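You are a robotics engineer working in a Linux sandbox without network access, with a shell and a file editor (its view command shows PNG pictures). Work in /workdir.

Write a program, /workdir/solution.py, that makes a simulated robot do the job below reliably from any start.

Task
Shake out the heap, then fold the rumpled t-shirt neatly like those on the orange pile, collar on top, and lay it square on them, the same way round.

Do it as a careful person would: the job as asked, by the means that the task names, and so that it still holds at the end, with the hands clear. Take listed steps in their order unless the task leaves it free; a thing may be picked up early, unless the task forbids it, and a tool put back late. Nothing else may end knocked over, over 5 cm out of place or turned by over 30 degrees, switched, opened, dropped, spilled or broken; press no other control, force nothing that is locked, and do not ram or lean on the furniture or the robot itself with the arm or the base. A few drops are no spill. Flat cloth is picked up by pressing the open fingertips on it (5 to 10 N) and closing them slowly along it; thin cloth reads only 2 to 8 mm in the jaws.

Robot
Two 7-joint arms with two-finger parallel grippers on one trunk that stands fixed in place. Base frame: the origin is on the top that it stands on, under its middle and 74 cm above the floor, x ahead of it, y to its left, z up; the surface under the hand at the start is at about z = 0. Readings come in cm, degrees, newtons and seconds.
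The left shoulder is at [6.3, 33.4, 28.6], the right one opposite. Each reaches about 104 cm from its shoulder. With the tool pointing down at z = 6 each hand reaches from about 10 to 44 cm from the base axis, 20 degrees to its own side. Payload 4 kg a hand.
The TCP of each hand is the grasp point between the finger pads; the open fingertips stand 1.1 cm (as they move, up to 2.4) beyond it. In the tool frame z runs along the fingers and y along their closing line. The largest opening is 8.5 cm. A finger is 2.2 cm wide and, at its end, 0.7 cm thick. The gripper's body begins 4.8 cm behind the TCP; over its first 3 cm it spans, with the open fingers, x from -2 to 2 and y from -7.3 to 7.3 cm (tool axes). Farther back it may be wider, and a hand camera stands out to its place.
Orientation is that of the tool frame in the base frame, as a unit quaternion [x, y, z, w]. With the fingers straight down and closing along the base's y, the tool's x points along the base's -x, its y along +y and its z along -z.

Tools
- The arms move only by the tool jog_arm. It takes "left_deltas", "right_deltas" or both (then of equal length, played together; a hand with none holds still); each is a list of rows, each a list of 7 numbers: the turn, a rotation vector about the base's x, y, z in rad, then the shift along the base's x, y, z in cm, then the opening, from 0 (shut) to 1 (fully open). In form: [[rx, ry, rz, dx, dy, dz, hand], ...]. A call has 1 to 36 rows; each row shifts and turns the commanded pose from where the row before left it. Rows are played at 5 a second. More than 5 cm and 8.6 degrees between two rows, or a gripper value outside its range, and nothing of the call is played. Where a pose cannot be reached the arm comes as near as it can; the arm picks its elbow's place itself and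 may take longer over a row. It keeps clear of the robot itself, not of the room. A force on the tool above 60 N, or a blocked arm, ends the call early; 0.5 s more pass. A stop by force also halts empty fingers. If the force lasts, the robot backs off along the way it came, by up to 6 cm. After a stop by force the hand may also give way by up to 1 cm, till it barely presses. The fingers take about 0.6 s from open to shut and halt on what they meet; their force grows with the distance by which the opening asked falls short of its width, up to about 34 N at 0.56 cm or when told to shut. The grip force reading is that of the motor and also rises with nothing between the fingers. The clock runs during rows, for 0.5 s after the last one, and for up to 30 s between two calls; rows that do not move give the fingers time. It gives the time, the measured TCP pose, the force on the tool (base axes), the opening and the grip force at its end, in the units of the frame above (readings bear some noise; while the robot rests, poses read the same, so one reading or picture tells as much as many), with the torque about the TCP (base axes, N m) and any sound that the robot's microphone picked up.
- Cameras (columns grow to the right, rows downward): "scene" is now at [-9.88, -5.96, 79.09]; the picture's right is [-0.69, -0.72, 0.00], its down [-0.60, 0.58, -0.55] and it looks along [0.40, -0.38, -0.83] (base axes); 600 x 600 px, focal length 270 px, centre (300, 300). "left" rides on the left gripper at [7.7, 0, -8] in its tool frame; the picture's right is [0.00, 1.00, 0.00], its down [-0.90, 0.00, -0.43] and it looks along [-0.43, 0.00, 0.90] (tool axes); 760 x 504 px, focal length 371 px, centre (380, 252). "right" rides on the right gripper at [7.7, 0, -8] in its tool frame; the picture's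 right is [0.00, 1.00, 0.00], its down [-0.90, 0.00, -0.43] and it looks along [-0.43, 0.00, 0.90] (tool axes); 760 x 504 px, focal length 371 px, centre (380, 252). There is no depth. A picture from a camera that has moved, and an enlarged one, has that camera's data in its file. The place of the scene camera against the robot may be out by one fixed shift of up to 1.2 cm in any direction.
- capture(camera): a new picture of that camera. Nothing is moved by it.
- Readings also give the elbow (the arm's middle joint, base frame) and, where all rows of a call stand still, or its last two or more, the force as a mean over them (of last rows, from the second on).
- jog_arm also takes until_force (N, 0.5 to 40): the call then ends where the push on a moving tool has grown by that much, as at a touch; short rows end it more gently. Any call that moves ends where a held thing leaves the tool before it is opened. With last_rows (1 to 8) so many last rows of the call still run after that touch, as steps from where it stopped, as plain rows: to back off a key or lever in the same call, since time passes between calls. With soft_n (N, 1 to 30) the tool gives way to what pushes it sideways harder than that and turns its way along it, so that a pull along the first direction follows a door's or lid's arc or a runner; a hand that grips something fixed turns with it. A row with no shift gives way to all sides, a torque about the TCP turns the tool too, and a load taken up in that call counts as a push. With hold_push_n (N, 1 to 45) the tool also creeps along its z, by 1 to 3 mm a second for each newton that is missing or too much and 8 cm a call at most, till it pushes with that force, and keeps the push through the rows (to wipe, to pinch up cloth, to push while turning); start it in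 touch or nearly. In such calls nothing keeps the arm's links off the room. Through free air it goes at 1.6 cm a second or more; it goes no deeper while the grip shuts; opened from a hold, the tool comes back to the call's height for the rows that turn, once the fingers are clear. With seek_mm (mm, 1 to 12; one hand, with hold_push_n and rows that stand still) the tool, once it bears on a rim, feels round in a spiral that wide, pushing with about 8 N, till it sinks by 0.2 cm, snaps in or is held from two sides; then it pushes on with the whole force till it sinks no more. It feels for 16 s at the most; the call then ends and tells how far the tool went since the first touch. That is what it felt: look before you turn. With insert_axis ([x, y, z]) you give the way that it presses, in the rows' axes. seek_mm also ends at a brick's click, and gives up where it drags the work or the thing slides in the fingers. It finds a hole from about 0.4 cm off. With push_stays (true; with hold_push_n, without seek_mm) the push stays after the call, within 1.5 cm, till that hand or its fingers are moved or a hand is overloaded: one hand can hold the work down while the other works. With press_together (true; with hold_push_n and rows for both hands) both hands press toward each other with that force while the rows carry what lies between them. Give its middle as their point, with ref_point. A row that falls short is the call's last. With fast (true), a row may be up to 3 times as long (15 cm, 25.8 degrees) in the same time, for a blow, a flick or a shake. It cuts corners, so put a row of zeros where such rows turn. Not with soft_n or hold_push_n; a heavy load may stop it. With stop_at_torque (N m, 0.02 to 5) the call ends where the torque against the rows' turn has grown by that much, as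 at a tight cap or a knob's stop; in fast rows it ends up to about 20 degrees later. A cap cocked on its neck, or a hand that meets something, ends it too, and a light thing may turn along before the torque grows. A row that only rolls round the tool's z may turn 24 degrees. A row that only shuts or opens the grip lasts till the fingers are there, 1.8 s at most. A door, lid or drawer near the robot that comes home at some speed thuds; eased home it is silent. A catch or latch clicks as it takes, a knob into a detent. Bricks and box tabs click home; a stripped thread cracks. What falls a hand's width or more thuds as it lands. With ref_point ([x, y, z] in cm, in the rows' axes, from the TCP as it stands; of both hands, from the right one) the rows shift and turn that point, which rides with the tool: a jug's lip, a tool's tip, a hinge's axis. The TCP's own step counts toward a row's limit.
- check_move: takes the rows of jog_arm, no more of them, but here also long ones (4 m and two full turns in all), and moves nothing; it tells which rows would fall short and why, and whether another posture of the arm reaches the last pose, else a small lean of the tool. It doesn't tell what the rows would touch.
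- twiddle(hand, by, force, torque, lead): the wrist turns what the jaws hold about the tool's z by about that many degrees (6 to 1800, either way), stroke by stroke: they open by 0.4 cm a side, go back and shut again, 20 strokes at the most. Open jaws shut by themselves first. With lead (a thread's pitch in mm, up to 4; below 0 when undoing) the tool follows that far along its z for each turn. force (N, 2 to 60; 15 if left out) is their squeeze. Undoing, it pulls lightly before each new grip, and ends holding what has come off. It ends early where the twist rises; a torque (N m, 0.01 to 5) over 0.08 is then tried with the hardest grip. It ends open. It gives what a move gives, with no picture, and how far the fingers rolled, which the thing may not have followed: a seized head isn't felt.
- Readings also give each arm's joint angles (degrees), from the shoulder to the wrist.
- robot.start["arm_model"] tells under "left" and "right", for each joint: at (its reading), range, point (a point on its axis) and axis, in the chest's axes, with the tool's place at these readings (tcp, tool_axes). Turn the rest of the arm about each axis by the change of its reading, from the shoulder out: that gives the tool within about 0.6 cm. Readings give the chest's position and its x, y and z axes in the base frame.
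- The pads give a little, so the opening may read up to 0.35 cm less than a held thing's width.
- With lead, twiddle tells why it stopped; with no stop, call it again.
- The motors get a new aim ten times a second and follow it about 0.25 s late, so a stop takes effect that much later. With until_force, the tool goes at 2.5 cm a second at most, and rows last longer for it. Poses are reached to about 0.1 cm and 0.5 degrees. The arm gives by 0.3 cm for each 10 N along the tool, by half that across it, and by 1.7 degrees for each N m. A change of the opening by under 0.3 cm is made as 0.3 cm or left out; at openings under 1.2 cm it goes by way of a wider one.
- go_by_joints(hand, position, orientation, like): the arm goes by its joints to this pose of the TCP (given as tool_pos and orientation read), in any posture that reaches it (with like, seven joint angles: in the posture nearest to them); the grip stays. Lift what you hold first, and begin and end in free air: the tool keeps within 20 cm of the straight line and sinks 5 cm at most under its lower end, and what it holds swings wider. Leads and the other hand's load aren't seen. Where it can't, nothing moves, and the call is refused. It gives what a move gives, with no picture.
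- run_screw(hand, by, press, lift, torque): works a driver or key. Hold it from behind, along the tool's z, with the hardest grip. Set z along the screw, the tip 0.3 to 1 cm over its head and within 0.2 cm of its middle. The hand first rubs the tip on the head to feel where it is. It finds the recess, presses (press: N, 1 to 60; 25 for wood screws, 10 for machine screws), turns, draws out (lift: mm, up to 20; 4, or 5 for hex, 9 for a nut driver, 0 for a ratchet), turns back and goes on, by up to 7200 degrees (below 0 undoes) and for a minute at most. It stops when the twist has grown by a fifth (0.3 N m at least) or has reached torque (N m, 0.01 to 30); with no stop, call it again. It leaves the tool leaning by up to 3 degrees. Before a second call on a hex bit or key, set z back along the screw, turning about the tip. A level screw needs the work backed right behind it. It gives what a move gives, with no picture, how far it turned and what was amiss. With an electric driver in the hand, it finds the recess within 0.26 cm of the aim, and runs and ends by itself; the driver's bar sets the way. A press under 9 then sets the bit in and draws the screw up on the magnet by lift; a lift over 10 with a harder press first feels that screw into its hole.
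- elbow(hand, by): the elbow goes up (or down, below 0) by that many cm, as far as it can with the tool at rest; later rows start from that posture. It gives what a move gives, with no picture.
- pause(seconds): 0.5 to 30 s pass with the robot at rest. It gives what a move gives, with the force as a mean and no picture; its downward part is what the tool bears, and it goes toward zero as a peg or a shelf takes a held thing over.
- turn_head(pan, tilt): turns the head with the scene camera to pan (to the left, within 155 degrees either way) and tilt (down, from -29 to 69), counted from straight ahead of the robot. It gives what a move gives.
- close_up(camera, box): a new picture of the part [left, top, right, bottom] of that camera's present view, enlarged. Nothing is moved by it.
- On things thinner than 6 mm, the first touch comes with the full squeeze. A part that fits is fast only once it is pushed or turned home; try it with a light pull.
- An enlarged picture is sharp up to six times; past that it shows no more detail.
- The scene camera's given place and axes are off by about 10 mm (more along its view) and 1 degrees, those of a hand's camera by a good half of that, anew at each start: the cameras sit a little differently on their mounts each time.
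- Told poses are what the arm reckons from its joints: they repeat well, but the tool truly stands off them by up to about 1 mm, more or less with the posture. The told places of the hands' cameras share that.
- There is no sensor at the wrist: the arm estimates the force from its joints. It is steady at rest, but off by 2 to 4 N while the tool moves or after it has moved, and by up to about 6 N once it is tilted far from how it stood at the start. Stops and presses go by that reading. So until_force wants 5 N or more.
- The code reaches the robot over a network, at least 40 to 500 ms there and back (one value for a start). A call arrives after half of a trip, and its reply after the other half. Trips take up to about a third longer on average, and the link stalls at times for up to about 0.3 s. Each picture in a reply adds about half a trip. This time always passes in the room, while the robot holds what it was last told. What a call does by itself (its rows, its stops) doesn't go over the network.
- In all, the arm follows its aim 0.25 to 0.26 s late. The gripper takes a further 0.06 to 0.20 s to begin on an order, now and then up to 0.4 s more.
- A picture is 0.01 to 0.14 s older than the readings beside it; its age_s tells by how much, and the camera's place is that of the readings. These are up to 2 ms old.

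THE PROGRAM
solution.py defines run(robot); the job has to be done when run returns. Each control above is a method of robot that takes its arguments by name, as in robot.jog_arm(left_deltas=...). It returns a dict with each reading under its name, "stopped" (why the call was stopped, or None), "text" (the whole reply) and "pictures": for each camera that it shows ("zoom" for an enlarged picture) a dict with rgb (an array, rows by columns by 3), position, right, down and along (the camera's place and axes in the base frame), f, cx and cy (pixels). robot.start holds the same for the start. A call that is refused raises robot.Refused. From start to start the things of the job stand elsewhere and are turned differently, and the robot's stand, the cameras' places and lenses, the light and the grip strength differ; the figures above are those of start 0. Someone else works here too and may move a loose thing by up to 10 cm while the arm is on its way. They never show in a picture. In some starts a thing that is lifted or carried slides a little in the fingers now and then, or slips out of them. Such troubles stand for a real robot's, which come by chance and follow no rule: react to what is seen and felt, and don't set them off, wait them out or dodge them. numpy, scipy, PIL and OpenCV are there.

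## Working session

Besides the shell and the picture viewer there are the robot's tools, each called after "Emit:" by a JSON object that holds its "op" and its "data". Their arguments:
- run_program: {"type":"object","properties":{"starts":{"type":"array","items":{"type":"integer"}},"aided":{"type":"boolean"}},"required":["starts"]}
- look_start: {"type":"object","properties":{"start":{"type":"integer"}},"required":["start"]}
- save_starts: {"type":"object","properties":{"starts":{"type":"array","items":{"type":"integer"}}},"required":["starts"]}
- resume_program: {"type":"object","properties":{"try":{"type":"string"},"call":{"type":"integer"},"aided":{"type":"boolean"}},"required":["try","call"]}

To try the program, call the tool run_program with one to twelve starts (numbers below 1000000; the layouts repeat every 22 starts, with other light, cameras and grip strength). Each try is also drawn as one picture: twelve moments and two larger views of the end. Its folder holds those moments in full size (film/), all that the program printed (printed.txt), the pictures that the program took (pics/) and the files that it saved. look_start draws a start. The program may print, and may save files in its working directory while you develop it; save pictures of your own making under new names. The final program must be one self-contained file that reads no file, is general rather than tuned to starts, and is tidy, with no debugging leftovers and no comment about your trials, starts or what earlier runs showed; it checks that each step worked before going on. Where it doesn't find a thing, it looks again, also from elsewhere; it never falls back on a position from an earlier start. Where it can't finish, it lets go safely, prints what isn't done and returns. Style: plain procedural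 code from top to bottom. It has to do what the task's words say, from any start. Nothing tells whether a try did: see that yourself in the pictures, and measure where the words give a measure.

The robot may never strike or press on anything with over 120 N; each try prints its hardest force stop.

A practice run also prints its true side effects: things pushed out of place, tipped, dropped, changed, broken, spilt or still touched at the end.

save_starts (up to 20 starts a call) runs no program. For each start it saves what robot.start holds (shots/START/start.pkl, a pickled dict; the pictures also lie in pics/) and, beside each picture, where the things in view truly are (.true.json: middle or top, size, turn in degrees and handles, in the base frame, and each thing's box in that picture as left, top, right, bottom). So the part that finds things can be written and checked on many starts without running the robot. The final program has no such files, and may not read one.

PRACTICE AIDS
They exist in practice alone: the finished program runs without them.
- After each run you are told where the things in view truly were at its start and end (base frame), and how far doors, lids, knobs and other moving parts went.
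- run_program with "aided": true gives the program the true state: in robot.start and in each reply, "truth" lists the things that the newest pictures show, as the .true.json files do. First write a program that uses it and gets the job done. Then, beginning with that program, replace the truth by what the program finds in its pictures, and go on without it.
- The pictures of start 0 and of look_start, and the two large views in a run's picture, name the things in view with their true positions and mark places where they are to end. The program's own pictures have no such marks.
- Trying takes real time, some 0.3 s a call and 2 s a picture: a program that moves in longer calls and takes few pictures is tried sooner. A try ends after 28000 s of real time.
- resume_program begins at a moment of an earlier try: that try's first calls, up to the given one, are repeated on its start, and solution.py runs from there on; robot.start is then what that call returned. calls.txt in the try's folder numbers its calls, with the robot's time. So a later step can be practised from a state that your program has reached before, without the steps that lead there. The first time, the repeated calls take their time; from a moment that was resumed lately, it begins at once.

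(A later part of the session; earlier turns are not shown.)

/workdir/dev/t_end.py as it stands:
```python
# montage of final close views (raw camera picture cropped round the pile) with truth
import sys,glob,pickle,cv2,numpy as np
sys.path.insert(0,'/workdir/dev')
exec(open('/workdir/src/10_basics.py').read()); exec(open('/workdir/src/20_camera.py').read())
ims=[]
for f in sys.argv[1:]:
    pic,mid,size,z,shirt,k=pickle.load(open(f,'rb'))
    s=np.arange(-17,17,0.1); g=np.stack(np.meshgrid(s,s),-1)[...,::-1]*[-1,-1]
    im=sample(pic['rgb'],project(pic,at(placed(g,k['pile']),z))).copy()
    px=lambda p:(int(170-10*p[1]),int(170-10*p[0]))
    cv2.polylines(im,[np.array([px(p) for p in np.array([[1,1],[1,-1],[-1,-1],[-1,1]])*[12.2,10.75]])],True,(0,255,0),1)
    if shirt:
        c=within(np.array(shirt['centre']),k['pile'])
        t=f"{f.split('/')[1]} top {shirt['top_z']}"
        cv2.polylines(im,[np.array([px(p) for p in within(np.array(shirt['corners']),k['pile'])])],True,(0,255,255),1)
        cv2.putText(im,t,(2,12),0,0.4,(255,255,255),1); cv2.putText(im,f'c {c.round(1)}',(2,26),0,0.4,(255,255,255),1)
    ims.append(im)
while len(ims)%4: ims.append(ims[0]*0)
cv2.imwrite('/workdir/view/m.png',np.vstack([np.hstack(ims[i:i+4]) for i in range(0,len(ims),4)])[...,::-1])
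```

View /workdir/view/m.png

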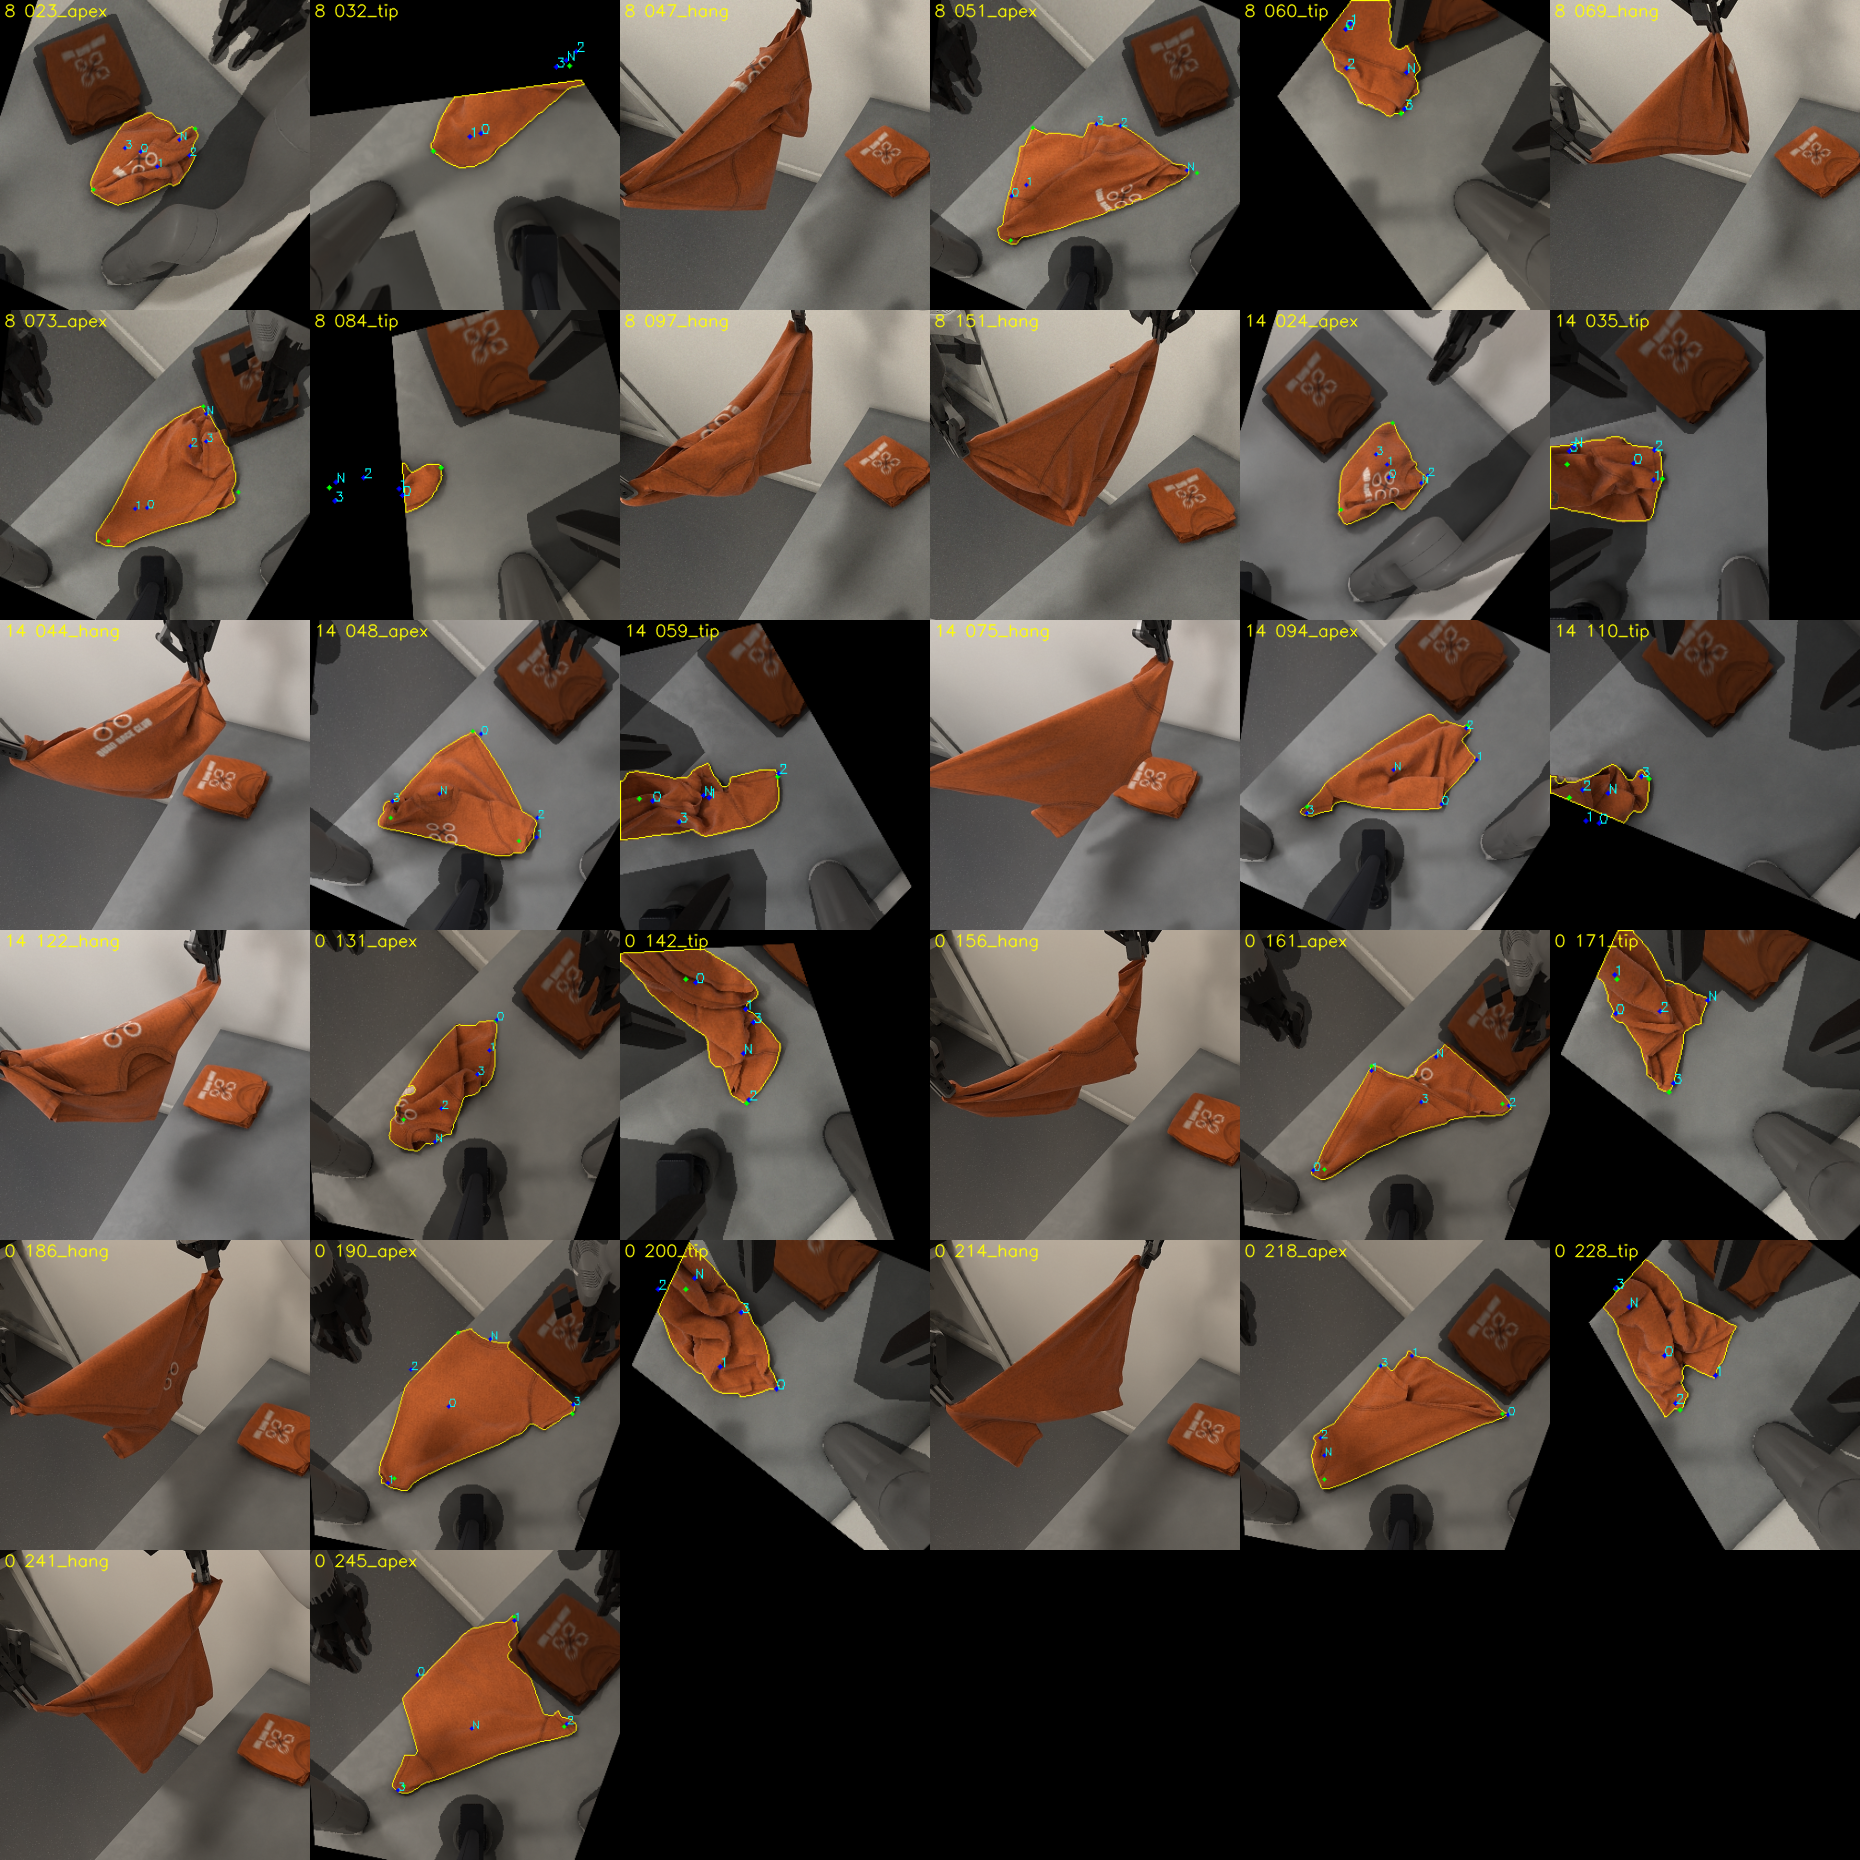

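```bash
cd /workdir; fs=""; for d in 020_start0 020_start10 020_start17 020_start19 020_start21 020_start1 017_start16 017_start2 017_start5 017_start9; do fs="$fs $(ls runs/$d/view_*endclose.pkl 2>/dev/null| head -1)"; done; echo $fs; python3 dev/t_end.py $fs; python3 -c "
import cv2; im=cv2.imread('view/m.png'); cv2.imwrite('view/m.png',cv2.resize(im,None,fx=1.3,fy=1.3))"
```

```text
runs/020_start0/view_105_endclose.pkl runs/020_start10/view_274_endclose.pkl runs/020_start17/view_221_endclose.pkl runs/020_start19/view_158_endclose.pkl runs/020_start21/view_164_endclose.pkl runs/020_start1/view_207_endclose.pkl runs/017_start16/view_206_endclose.pkl runs/017_start2/view_177_endclose.pkl runs/017_start5/view_192_endclose.pkl runs/017_start9/view_134_endclose.pkl
```

View /workdir/view/m.png

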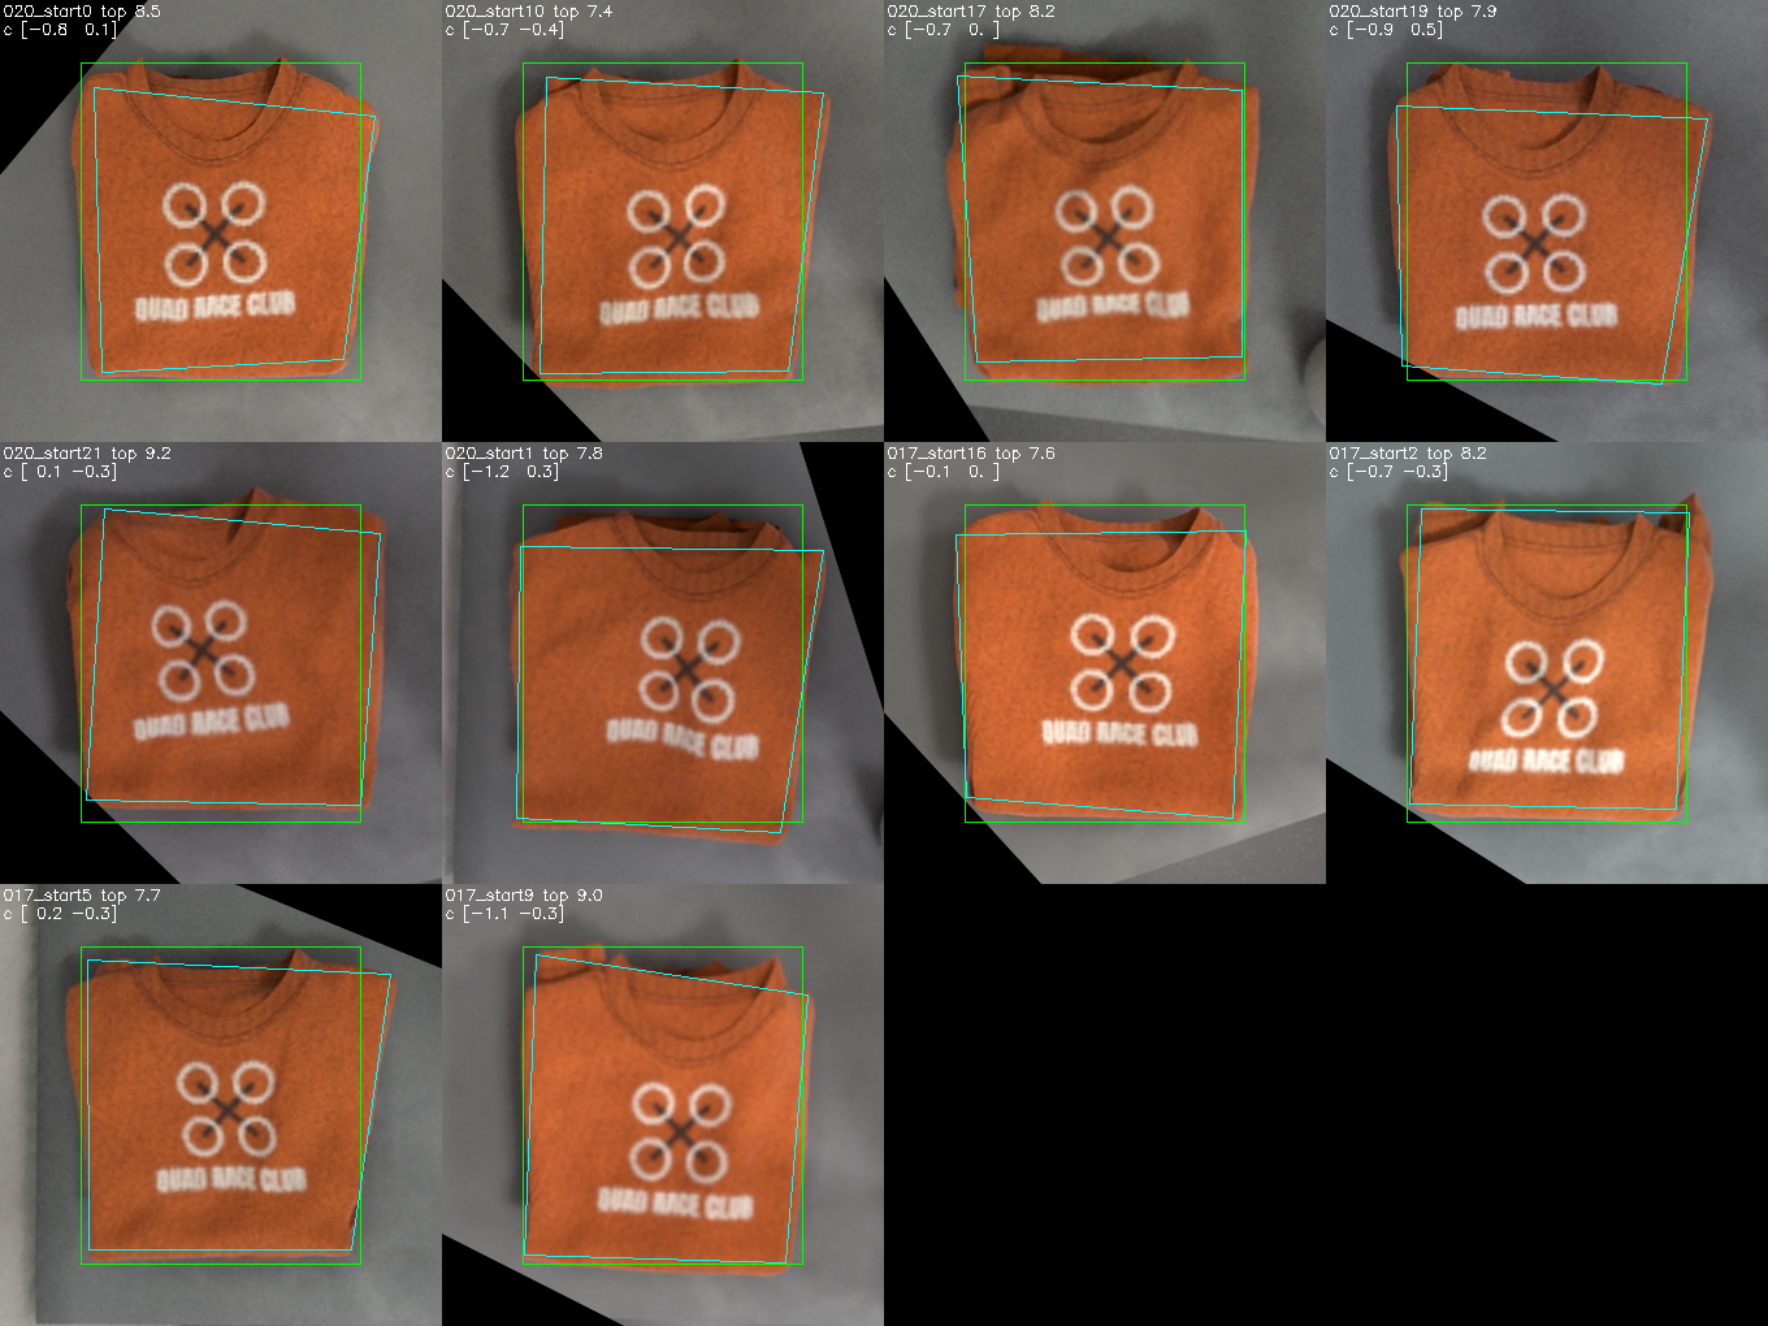

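```bash
cd /workdir; wc -l src/*.py; cat src/10_basics.py src/20_camera.py src/30_arms.py
```

```text
    71 src/10_basics.py
   115 src/20_camera.py
   290 src/30_arms.py
   272 src/40_moves.py
   131 src/50_looking.py
   254 src/60_table.py
   133 src/70_grips.py
   222 src/75_shirt.py
   207 src/80_opening.py
   294 src/85_folding.py
    87 src/99_run.py
  2076 total
import cv2
import numpy as np
from functools import cache as remembered
from itertools import islice, product
from scipy.ndimage import distance_transform_edt, map_coordinates
from scipy.optimize import least_squares
from scipy.spatial.transform import Rotation
from scipy.stats import theilslopes
from types import SimpleNamespace

HANDS = ("left", "right")
OTHER = {"left": "right", "right": "left"}
SIGNS = {"left": 1, "right": -1}
UP = np.array([0.0, 0.0, 1.0])

# What the program knows so far: the robot, its last reading, the room, the pile and the cameras' mounts.
known = SimpleNamespace()


class Failed(Exception):
    """A step did not work."""


class Missed(Failed):
    """The fingers did not get hold of the cloth, which lies about as before."""


class Untidy(Failed):
    """The shirt does not lie as the next step needs it."""


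def unit(degrees):
    a = np.radians(degrees)
    return np.stack([np.cos(a), np.sin(a)], -1)


def angle(v):
    v = np.asarray(v)
    return np.degrees(np.arctan2(v[..., 1], v[..., 0]))


def wrap(degrees):
    return (degrees + 180) % 360 - 180


def length(v):
    return np.linalg.norm(v, axis=-1)


def normed(v):
    return v / np.maximum(length(v), 1e-9)[..., None]


def at(xy, z):
    """Points of the table's plan, raised to the height z."""
    xy = np.asarray(xy, float)[..., :2]
    return np.concatenate([xy, np.broadcast_to(z, xy.shape[:-1])[..., None]], -1)


def placed(points, frames):
    """Points given in a frame's own axes, in the base frame; a frame is [x, y, heading of its x axis]."""
    points, frames = np.asarray(points, float), np.asarray(frames, float)[..., None, :]
    xy = frames[..., :2] + points[..., :1] * unit(frames[..., 2]) + points[..., 1:2] * unit(frames[..., 2] + 90)
    return xy if points.shape[-1] == 2 else at(xy, points[..., 2])


def within(xy, frame):
    """Points of the base frame in the axes of the frame."""
    return (np.asarray(xy)[..., :2] - frame[:2]) @ unit(frame[2] + np.array([0, 90])).T


# ---------------------------------------------------------------- cameras and the room

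TABLE_WIDTH = 70.0


def corrected(pic, mount):
    """The picture with its camera shifted (cm) and turned (degrees) along the camera's own axes."""
    told = np.array([pic["right"], pic["down"], pic["along"]], float)
    right, down, along = Rotation.from_rotvec(np.radians(mount[3:])).as_matrix() @ told
    return dict(pic, position=pic["position"] + mount[:3] @ told, right=right, down=down, along=along)


def project(pic, points):
    d = np.asarray(points, float) - pic["position"]
    depth = np.maximum(d @ pic["along"], 1e-3)
    return np.stack([pic["cx"] - 0.5 + pic["f"] * (d @ pic["right"]) / depth,
                     pic["cy"] - 0.5 + pic["f"] * (d @ pic["down"]) / depth], -1)


def ray(pic, pixels):
    pixels = np.asarray(pixels, float) + 0.5
    return (pic["along"] + (pixels[..., :1] - pic["cx"]) / pic["f"] * pic["right"]
            + (pixels[..., 1:] - pic["cy"]) / pic["f"] * pic["down"])


def sample(image, pixels, outside=0):
    pixels = np.clip(pixels, -1e4, 1e4).astype(np.float32)
    return cv2.remap(image, pixels[..., 0], pixels[..., 1], cv2.INTER_LINEAR, borderValue=outside)


def redness(rgb):
    """About 0 on grey things and 0.4 or more on orange cloth, whatever the light."""
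    rgb = cv2.GaussianBlur(rgb.astype(np.float32), (0, 0), 0.8)
    return (rgb[..., 0] - rgb[..., 2]) / (rgb[..., 0] + rgb[..., 2] + 12)


def grey_brightness(pic):
    """Log brightness of the picture; NaN on and near cloth and the robot."""
    light = cv2.GaussianBlur(pic["rgb"].astype(np.float32).mean(2), (0, 0), 0.8)
    hidden = (redness(pic["rgb"]) > 0.25) | pic["robot"]
    hidden = cv2.dilate(hidden.astype(np.uint8), np.ones((7, 7))) > 0
    return np.where(hidden, np.nan, np.log(light + 5)).astype(np.float32)


def find_corner(pics):
    """The heading of the back wall and the distances of the back and end walls, roughly."""
    grid = np.stack(np.meshgrid(*[np.arange(-110, 110, 0.5)] * 2), -1)
    votes = []
    for pic in pics:
        plan = sample(grey_brightness(pic), project(pic, at(grid, 0)), np.nan)
        dy, dx = np.gradient(cv2.GaussianBlur(plan, (0, 0), 1.0), 0.5)
        edge = np.hypot(dx, dy) > 0.03
        votes.append(np.c_[grid[edge], angle(np.c_[dx[edge], dy[edge]]), np.minimum(np.hypot(dx, dy)[edge], 0.15)])
    votes = np.vstack(votes)
    distances = np.arange(15, 110, 0.5)

    def strongest_line(votes, heading):
        v = votes[abs(wrap(votes[:, 2] - heading)) < 6]
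        weight = np.histogram(v[:, :2] @ unit(heading), distances, weights=v[:, 3])[0]
        weight = np.convolve(weight, [1, 2, 3, 3, 3, 2, 1], "same")
        return weight.max(), distances[weight.argmax()]

    corners = []
    for heading in range(360):
        weight, back = strongest_line(votes, heading)
        on_table = abs(back - votes[:, :2] @ unit(heading) - TABLE_WIDTH / 2) < TABLE_WIDTH / 2 - 4
        end_weight, end = strongest_line(votes[on_table], heading + 90)
        corners.append((weight * end_weight, heading, back, end))
    return np.array(max(corners)[1:])


def wall_foot(room, wall, along, beyond=0.0):
    """Points where the table meets the back (0) or end (1) wall, so far from their corner."""
    normal, side = unit(room[0] + 90 * wall), unit(room[0] + 90 - 90 * wall)
    xy = (room[1 + wall] + np.asarray(beyond))[..., None] * normal + (room[2 - wall] - along)[..., None] * side
    return at(xy, 0)


def edge_pixels(pic, light, room, wall, reach):
    """Pixels within reach (cm) of a wall's foot at which the dark table gives way to the light wall."""
    along = np.arange(2.0, (130, 62)[wall], 1.0)
    beyond = np.arange(-reach - 1, reach + 1, 0.05)
    pixels = project(pic, wall_foot(room, wall, along[:, None], beyond[None]))
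    rise = np.gradient(cv2.GaussianBlur(sample(light, pixels, np.nan), (0, 0), 2.5, sigmaY=0.01), 0.05, axis=1)
    rise = np.nan_to_num(rise, nan=-1)[:, 16:-16]
    best = rise.argmax(1)
    rows = np.flatnonzero((rise.max(1) > 0.2) & (best > 0) & (best < rise.shape[1] - 1))
    return pixels[rows, best[rows] + 16]


def calibrate(shots, room):
    """Fit the walls and the three cameras' mounts so that all pictures agree on the walls' feet."""
    cameras = ("scene",) + HANDS
    spread = np.array([[0.9] * 3 + [0.7] * 3, [0.4] * 3 + [0.4] * 3, [0.4] * 3 + [0.4] * 3])
    lights = [grey_brightness(pic) for _, pic in shots]
    x = np.r_[room, np.zeros(18)]

    def views(x):
        return [corrected(pic, x[3:].reshape(3, 6)[cameras.index(name)]) for name, pic in shots]

    def misfit(x, edges):
        pics, out = views(x), [x[3:] / spread.ravel()]
        for shot, wall, pixels in edges:
            ends = wall_foot(x, wall, np.array([0.0, 50.0])) - pics[shot]["position"]
            off = normed(ray(pics[shot], pixels)) @ normed(np.cross(*ends)) / 0.004
            out.append(off / np.sqrt(1 + (off / 2) ** 2))
        return np.concatenate(out)

    for reach in (5, 2.5, 1.2):
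        edges = [(i, wall, edge_pixels(pic, lights[i], x, wall, reach))
                 for i, pic in enumerate(views(x)) for wall in (0, 1)]
        x = least_squares(misfit, x, args=([e for e in edges if len(e[2]) > 6],), max_nfev=25).x
    return x[:3], dict(zip(cameras, x[3:].reshape(3, 6)))


# ---------------------------------------------------------------- the arms' geometry
# A pose is [x, y, z, yaw, lean x, lean y, opening]: yaw is the heading of the hand's camera side, the lean is
# how far (degrees) and which way the fingers point off straight down, and the opening is in cm.

UPPER_ARM, FOREARM, HAND = 42.1, 31.4, 31.0
FULL_OPENING, PINCH_OPENING = 8.5, 3.5
JOINT_MARGIN = 2.0  # degrees kept from each joint's limits
# Balls (x, y, z, radius) in the tool's frame that cover the hand; the first four open with the fingers.
HAND_BALLS = np.array([[0, 0.3, 1.0, 1.2], [0, -0.3, 1.0, 1.2], [0, 1.5, -2.5, 1.7], [0, -1.5, -2.5, 1.7],
                       [0, 5.2, -7, 2.0], [0, -5.2, -7, 2.0], [0, 0, -9, 4.0], [8.3, 0, -9.2, 3.0],
                       [5, 2.7, -15.5, 2.6], [5, -2.7, -15.5, 2.6], [0, 0, -15, 4.5], [0, 0, -23, 5.2],
                       [0, 0, -HAND, 7.0]])
RADII = np.r_[HAND_BALLS[:, 3], 6.0, 6.0, 7.5, 6.5, 6.5, 6.5]
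ELBOW_DRIFT = np.r_[np.zeros(len(HAND_BALLS)), 1.0, 2.0, 3.0, 1.0]  # more room for an elbow that is not known
LEANS = np.vstack([[0, 0]] + [tilt * unit(np.arange(0, 360, 360 / n)) for tilt, n in
                              ((10, 8), (20, 12), (30, 16), (42, 16), (55, 16), (70, 20), (85, 20))])


def changed(pose, shift=(0, 0, 0), opening=None):
    """The pose, shifted and with another opening."""
    pose = np.array(pose, float)
    pose[..., :3] += shift
    if opening is not None:
        pose[..., 6] = opening
    return pose


def tool_turn(poses):
    poses = np.atleast_2d(poses)
    zero = np.zeros(len(poses))
    return (Rotation.from_rotvec(np.radians(np.c_[poses[:, 5], -poses[:, 4], zero]))
            * Rotation.from_rotvec(np.radians(np.c_[zero, zero, poses[:, 3]])) * Rotation.from_quat([1, 0, 0, 0]))


def poses_of(places, turns, opening):
    """Poses for the TCP's places and the tool's turns."""
    fingers = turns.apply(UP).reshape(-1, 3)
    lean = normed(fingers[:, :2]) * np.degrees(np.arccos(np.clip(-fingers[:, 2:], -1, 1)))
    upright = Rotation.from_rotvec(np.radians(np.c_[-lean[:, 1], lean[:, 0], 0 * lean[:, 0]])) * turns
    return np.c_[np.reshape(places, (-1, 3)), angle(upright.apply([1, 0, 0])), lean, np.full(len(lean), opening)]


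def chain(hand, joints):
    """For rows of joint angles: a point on each joint's axis, the axes, and the tool's place and turn."""
    model, joints = known.model[hand], np.atleast_2d(joints)
    turn, shift, points, axes = np.eye(3)[None], known.chest[None], [], []
    for point, axis, change in zip(model["point"], model["axis"], np.radians(joints - model["at"]).T):
        step = Rotation.from_rotvec(change[:, None] * normed(axis)).as_matrix()
        place = turn @ point + shift
        turn = turn @ step
        shift = place - turn @ point
        points.append(turn @ point + shift)
        axes.append(turn @ axis)
    return np.stack(points, 1), np.stack(axes, 1), turn @ model["tcp"] + shift, turn @ model["tool_axes"].T


def joint_room(hand, joints):
    low, high = known.model[hand]["range"].T
    return np.minimum(joints - low, high - joints)


def stepped(hand, joints, pose, free=1.0):
    """The joint angles after the smallest move of the free joints toward the pose, which is how the arm moves."""
    points, axes, tcp, turn = chain(hand, joints)
    slopes = np.concatenate([np.cross(axes, tcp[:, None] - points), 30 * axes], 2).transpose(0, 2, 1)
    error = np.c_[pose[:3] - tcp, 30 * (tool_turn(pose) * Rotation.from_matrix(turn).inv()).as_rotvec()]
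    cutoff = np.full(len(joints), 0.001)
    for _ in range(3):
        step = np.degrees(np.linalg.pinv(slopes * free, cutoff) @ error[..., None])[..., 0]
        after = joints + step / np.maximum(abs(step).max(1, keepdims=True) / 25, 1)
        if joint_room(hand, after).min() > -1e-6:
            break
        free = free * (joint_room(hand, after) > 0)[:, None]
        cutoff[joint_room(hand, after).min(1) < -1e-6] = 0.015
    return np.clip(after, *known.model[hand]["range"].T)


def postures(hand, pose):
    """Joint angles that reach the pose with the elbow straight up, and swung a little to either side."""
    heading = angle(arm_shape(hand, pose)[0][0, len(HAND_BALLS) - 1] - known.shoulder[hand])
    ways = np.sign(known.model[hand]["axis"][:, 2])
    joints = np.array([[heading * ways[0], 25, twist, 85, 0, 75, (pose[3] - heading) * ways[6]]
                       for twist in (0, -20, 20, -40, 40)])
    for _ in range(14):
        joints = stepped(hand, joints, pose, np.arange(7) != 2)
    return joints[length(chain(hand, joints)[2] - pose[:3]) < 0.5]


def arm_shape(hand, poses, joints=None):
    """The balls that cover the arm at each pose, and the room (about cm) that its joints have left.

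    Without joint angles, the elbow is taken to point straight up.
    """
    poses = np.atleast_2d(poses)
    axes, shoulder = tool_turn(poses).as_matrix(), known.shoulder[hand]
    local = np.tile(HAND_BALLS[:, :3], (len(poses), 1, 1))
    local[:, :4, 1] += np.sign(HAND_BALLS[:4, 1]) * poses[:, 6:] / 2
    balls = poses[:, None, :3] + local @ axes.transpose(0, 2, 1)
    wrist = balls[:, -1]
    if joints is None:
        span, out = length(wrist - shoulder), normed(wrist - shoulder)
        cos = np.clip((UPPER_ARM ** 2 + span ** 2 - FOREARM ** 2) / (2 * UPPER_ARM * span), -1, 1)[:, None]
        elbow = shoulder + UPPER_ARM * (cos * out + np.sqrt(1 - cos ** 2) * normed(UP - out[:, 2:] * out))
        forearm, heading = normed(wrist - elbow), angle(out)
        bend = np.degrees(np.arccos(np.clip((forearm * axes[:, :, 2]).sum(1), -1, 1)))
        hinge, level = np.cross(forearm, axes[:, :, 2]), at(unit(heading + 90), 0)
        hinge = hinge * np.sign((hinge * level).sum(1, keepdims=True) + 0.1) + 0.2 * level
        roll = angle(np.c_[-(hinge * axes[:, :, 1]).sum(1), (hinge * axes[:, :, 0]).sum(1)])
        roll = poses[:, 3] - heading + wrap(roll - poses[:, 3] + heading)
        forward = ((elbow - shoulder)[:, :2] * unit(heading)).sum(1)
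        room = np.minimum.reduce([72.5 - span, span - 25, (114 - bend) / 3, 0.7 + bend / 9, (166 - abs(roll)) / 5,
                                  length(wrist[:, :2] - shoulder[:2]) - 12, (135 - abs(heading)) / 5,
                                  (forward + 22) / 6])
    else:
        points, _, tcp, turn = chain(hand, joints)
        short = length(tcp - poses[:, :3]) + 10 * length((turn - axes).reshape(-1, 9))
        elbow, room = points[:, 3], np.atleast_2d(joint_room(hand, joints)).min(1) / 4 + 1.7
        room = room - 2 * np.maximum(short - 0.5, 0) * (room < 2.5)
    links = [wrist + (elbow - wrist) * k for k in (1 / 3, 2 / 3, 1)]
    links += [elbow + (shoulder - elbow) * k for k in (1 / 3, 2 / 3, 1)]
    return np.concatenate([balls, np.stack(links, 1)], 1), room


def present_shape(hand):
    return arm_shape(hand, known.pose[hand], np.array(known.reading[hand + "_joint angles"]))[0]


def wall_distances(xy):
    """How far points are from the back wall and from the end wall."""
    xy = np.asarray(xy)[..., :2]
    return known.room[1] - xy @ unit(known.room[0]), known.room[2] - xy @ unit(known.room[0] + 90)


def gaps(balls, radii, others, other_radii):
    d = balls[..., :, None, :] - others[..., None, :, :]
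    return (np.sqrt(np.einsum("...i,...i", d, d)) - radii[:, None] - other_radii).min((-1, -2))


def pile_distance(xy):
    beyond = abs(within(xy, known.pile)) - known.pile_size / 2
    return length(np.maximum(beyond, 0)) + np.minimum(beyond.max(-1), 0)


def room_clearance(balls, drift=0.0):
    """The least room (cm) between an arm's balls and the walls, the table and the pile."""
    moving, radii, n = balls[:, :-2], RADII[:-2], len(HAND_BALLS)
    rooms = [np.minimum(*wall_distances(moving)) - radii - drift, (moving[..., 2] - radii)[:, 4:] - 1]
    if known.pile is not None:
        rooms.append(np.maximum(pile_distance(moving[:, 2:n]), moving[:, 2:n, 2] - known.pile_top) - radii[2:n] + 1.5)
    return np.hstack(rooms).min(1)


def clearance(hand, poses, other_balls=None, joints=None):
    """The least room (about cm) that each pose leaves: to joint limits, the room, the trunk and both arms."""
    balls, play_left = arm_shape(hand, poses, joints)
    moving, radii, n = balls[:, :-2], RADII[:-2], len(HAND_BALLS)
    trunk = np.hypot(np.maximum(abs(moving[..., 0] + 2) - 4, 0), moving[..., 1]) - 5 - radii
    rooms = [play_left, room_clearance(balls, ELBOW_DRIFT if joints is None else 0), trunk.min(1),
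             gaps(balls[:, :n], RADII[:n], balls[:, -2:], RADII[-2:])]
    for shoulder in known.shoulder.values():
        above = np.maximum(moving[:, :n, 2] - shoulder[2], 0)
        rooms.append((np.hypot(length(moving[:, :n, :2] - shoulder[:2]), above) - 5 - radii[:n]).min(1))
    if other_balls is not None:
        rooms.append(gaps(balls[:, 4:-1], RADII[4:-1], other_balls[..., 4:, :], RADII[4:]) - 1)
    return np.minimum.reduce(rooms)


def between(poses, count):
    """The path through the poses with so many steps to each leg."""
    poses = np.asarray(poses, float)
    part = np.arange(1, count + 1)[:, None] / count
    steps = poses[..., :-1, None, :] + part * np.diff(poses, axis=-2)[..., None, :]
    return steps.reshape(*poses.shape[:-2], -1, poses.shape[-1])


def other_shape(hand, paths):
    """The balls of the other arm: along its path if it has one, else where it is."""
    return arm_shape(OTHER[hand], paths[OTHER[hand]])[0] if OTHER[hand] in paths else present_shape(OTHER[hand])


def path_clearance(paths):
    """The least room along the hands' paths (of equal length); a hand without one stays where it is."""
    dense = {h: between(paths[h], 4) for h in paths}
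    return min(clearance(h, dense[h], other_shape(h, dense)).min() for h in paths)


def strain(room):
    return np.maximum(3.5 - room, 0) ** 2 + 40 * np.maximum(1 - room, 0)


def opened(poses, outward):
    """The poses with the fingers open, the inner one where the shut fingertips were."""
    poses = np.atleast_2d(poses)
    _, across, along = tool_turn(poses).as_matrix().transpose(2, 0, 1)
    sweep = across * np.sign(across[:, :2] @ unit(outward))[:, None] * PINCH_OPENING / 2
    return changed(poses, sweep + along * (finger_length(0) - finger_length(PINCH_OPENING)), PINCH_OPENING)


def best_leans(hand, points, yaws, outward, others):
    """For the best of the yaws: (cost, poses) with the shut fingertips at the points, leaning only as needed.

    With an outward heading the path starts with a pinch, which needs both fingertips level.
    """
    best = (np.inf, None)
    for yaw, extra in sorted(yaws, key=lambda option: option[1]):
        if extra > best[0]:
            break
        first = known.pose[hand][None, 4:6] if outward is None else np.arange(-40, 41, 10)[:, None] * unit(yaw[0])
        total, before, came, stages = np.zeros(len(first)), first, [], []
        for i, point in enumerate(points):
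            leans = np.vstack([first, LEANS[length(LEANS) < 45 + 1.5 * point[2]]]) if i else first
            poses = np.c_[np.tile([*point, yaw[i]], (len(leans), 1)), leans, np.zeros(len(leans))]
            poses[:, :3] = hand_point(poses)
            room = clearance(hand, poses if i or outward is None else opened(poses, outward),
                             None if others is None else others[i % len(others)])
            change = length(leans[:, None] - before[None])
            ways = total + 0.12 * change + 0.002 * change ** 2
            came.append(ways.argmin(1))
            total, before = ways.min(1) + strain(room) + (0.02 if i else 0.08) * length(leans), leans
            stages.append(poses)
            if total.min() + extra > best[0]:
                break
        else:
            picks = [int(total.argmin())]
            for step in came[:0:-1]:
                picks.insert(0, step[picks[0]])
            best = total.min() + extra, np.array([stage[k] for stage, k in zip(stages, picks)])
    return best


def finger_length(opening):
    """How far the fingertips stand beyond the TCP."""
    return np.minimum(np.sqrt(5.71 ** 2 - (np.asarray(opening) / 2 - 0.49) ** 2) - 3.2, 2.45)


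def hand_point(tip_poses):
    """Where the TCP is when the fingertips are at the pose's point; leaning tips stand on their lower edge."""
    tip_poses = np.atleast_2d(tip_poses)
    axes = tool_turn(tip_poses).as_matrix()
    return (tip_poses[:, :3] - finger_length(tip_poses[:, 6:]) * axes[:, :, 2]
            + 0.9 * abs(axes[:, 2, :1]) * UP)


def yaw_choices(hand, point, closing, slack):
    """(yaw, cost) for each way to have the fingers close within slack degrees of a heading."""
    heading = angle(point[:2] - known.shoulder[hand][:2])
    yaws = []
    for off in np.arange(-slack, slack + 1, 15 if slack < 60 else 30):
        for side in (90, -90):
            yaw = heading + wrap(closing + off + side - heading)
            if abs(yaw - heading) < 165:
                yaws.append((yaw, 0.005 * off ** 2 * (slack < 90) + 0.015 * abs(yaw - heading)))
    return yaws


def brushing_cost(left, right):
    """The cost of cloth, hanging between these points of the two hands, coming near the trunk or a shoulder."""
    left, right = left[..., None, :2], right[..., None, :2]
    posts = np.array([known.chest, *known.shoulder.values()])[:, :2] - left
    part = np.clip((posts * (right - left)).sum(-1) / (length(right - left) ** 2 + 1), 0, 1)
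    return np.maximum(12 - length(posts - part[..., None] * (right - left)), 0).max((-1, -2)) ** 2


def plan_strokes(points, outward=None, slack=15, turn=0.0):
    """(cost, poses) for one or both hands' fingertips to run through their points together.

    The hands turn by about turn (in all, or up to each point). With outward, the heading from the cloth to its
    edge, the first points are pinches; without, the hands go on from where they are.
    """
    paths, costs = {}, {}
    for hand in (list(points) * 2)[:2 * len(points) - 1]:
        other, part = OTHER[hand], np.linspace(0, 1, len(points[hand]))
        turns = turn * part if np.isscalar(turn) else np.asarray(turn)
        in_the_way = other in paths or (other not in points and not known.pose[other][6])
        if outward is None:
            yaws = [(known.pose[hand][3] + turns + off * part, 0.06 * abs(off))
                    for off in range(-slack, slack + 1, 30 if slack > 15 else 15)]
        else:
            yaws = [(yaw + turns, cost) for yaw, cost in yaw_choices(hand, points[hand][0], outward, slack)]
        costs[hand], paths[hand] = best_leans(hand, np.asarray(points[hand], float), yaws, outward,
                                              other_shape(hand, paths) if in_the_way else None)
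    held = [between(path, 3) for path in paths.values()]
    brushing = brushing_cost(held[0], held[-1])
    if len(paths) == 1 and not in_the_way:
        room = clearance(hand, between(paths[hand], 4)).min()
    else:
        room = path_clearance(paths)
    return sum(costs.values()) + strain(room + 1) + brushing, paths
```

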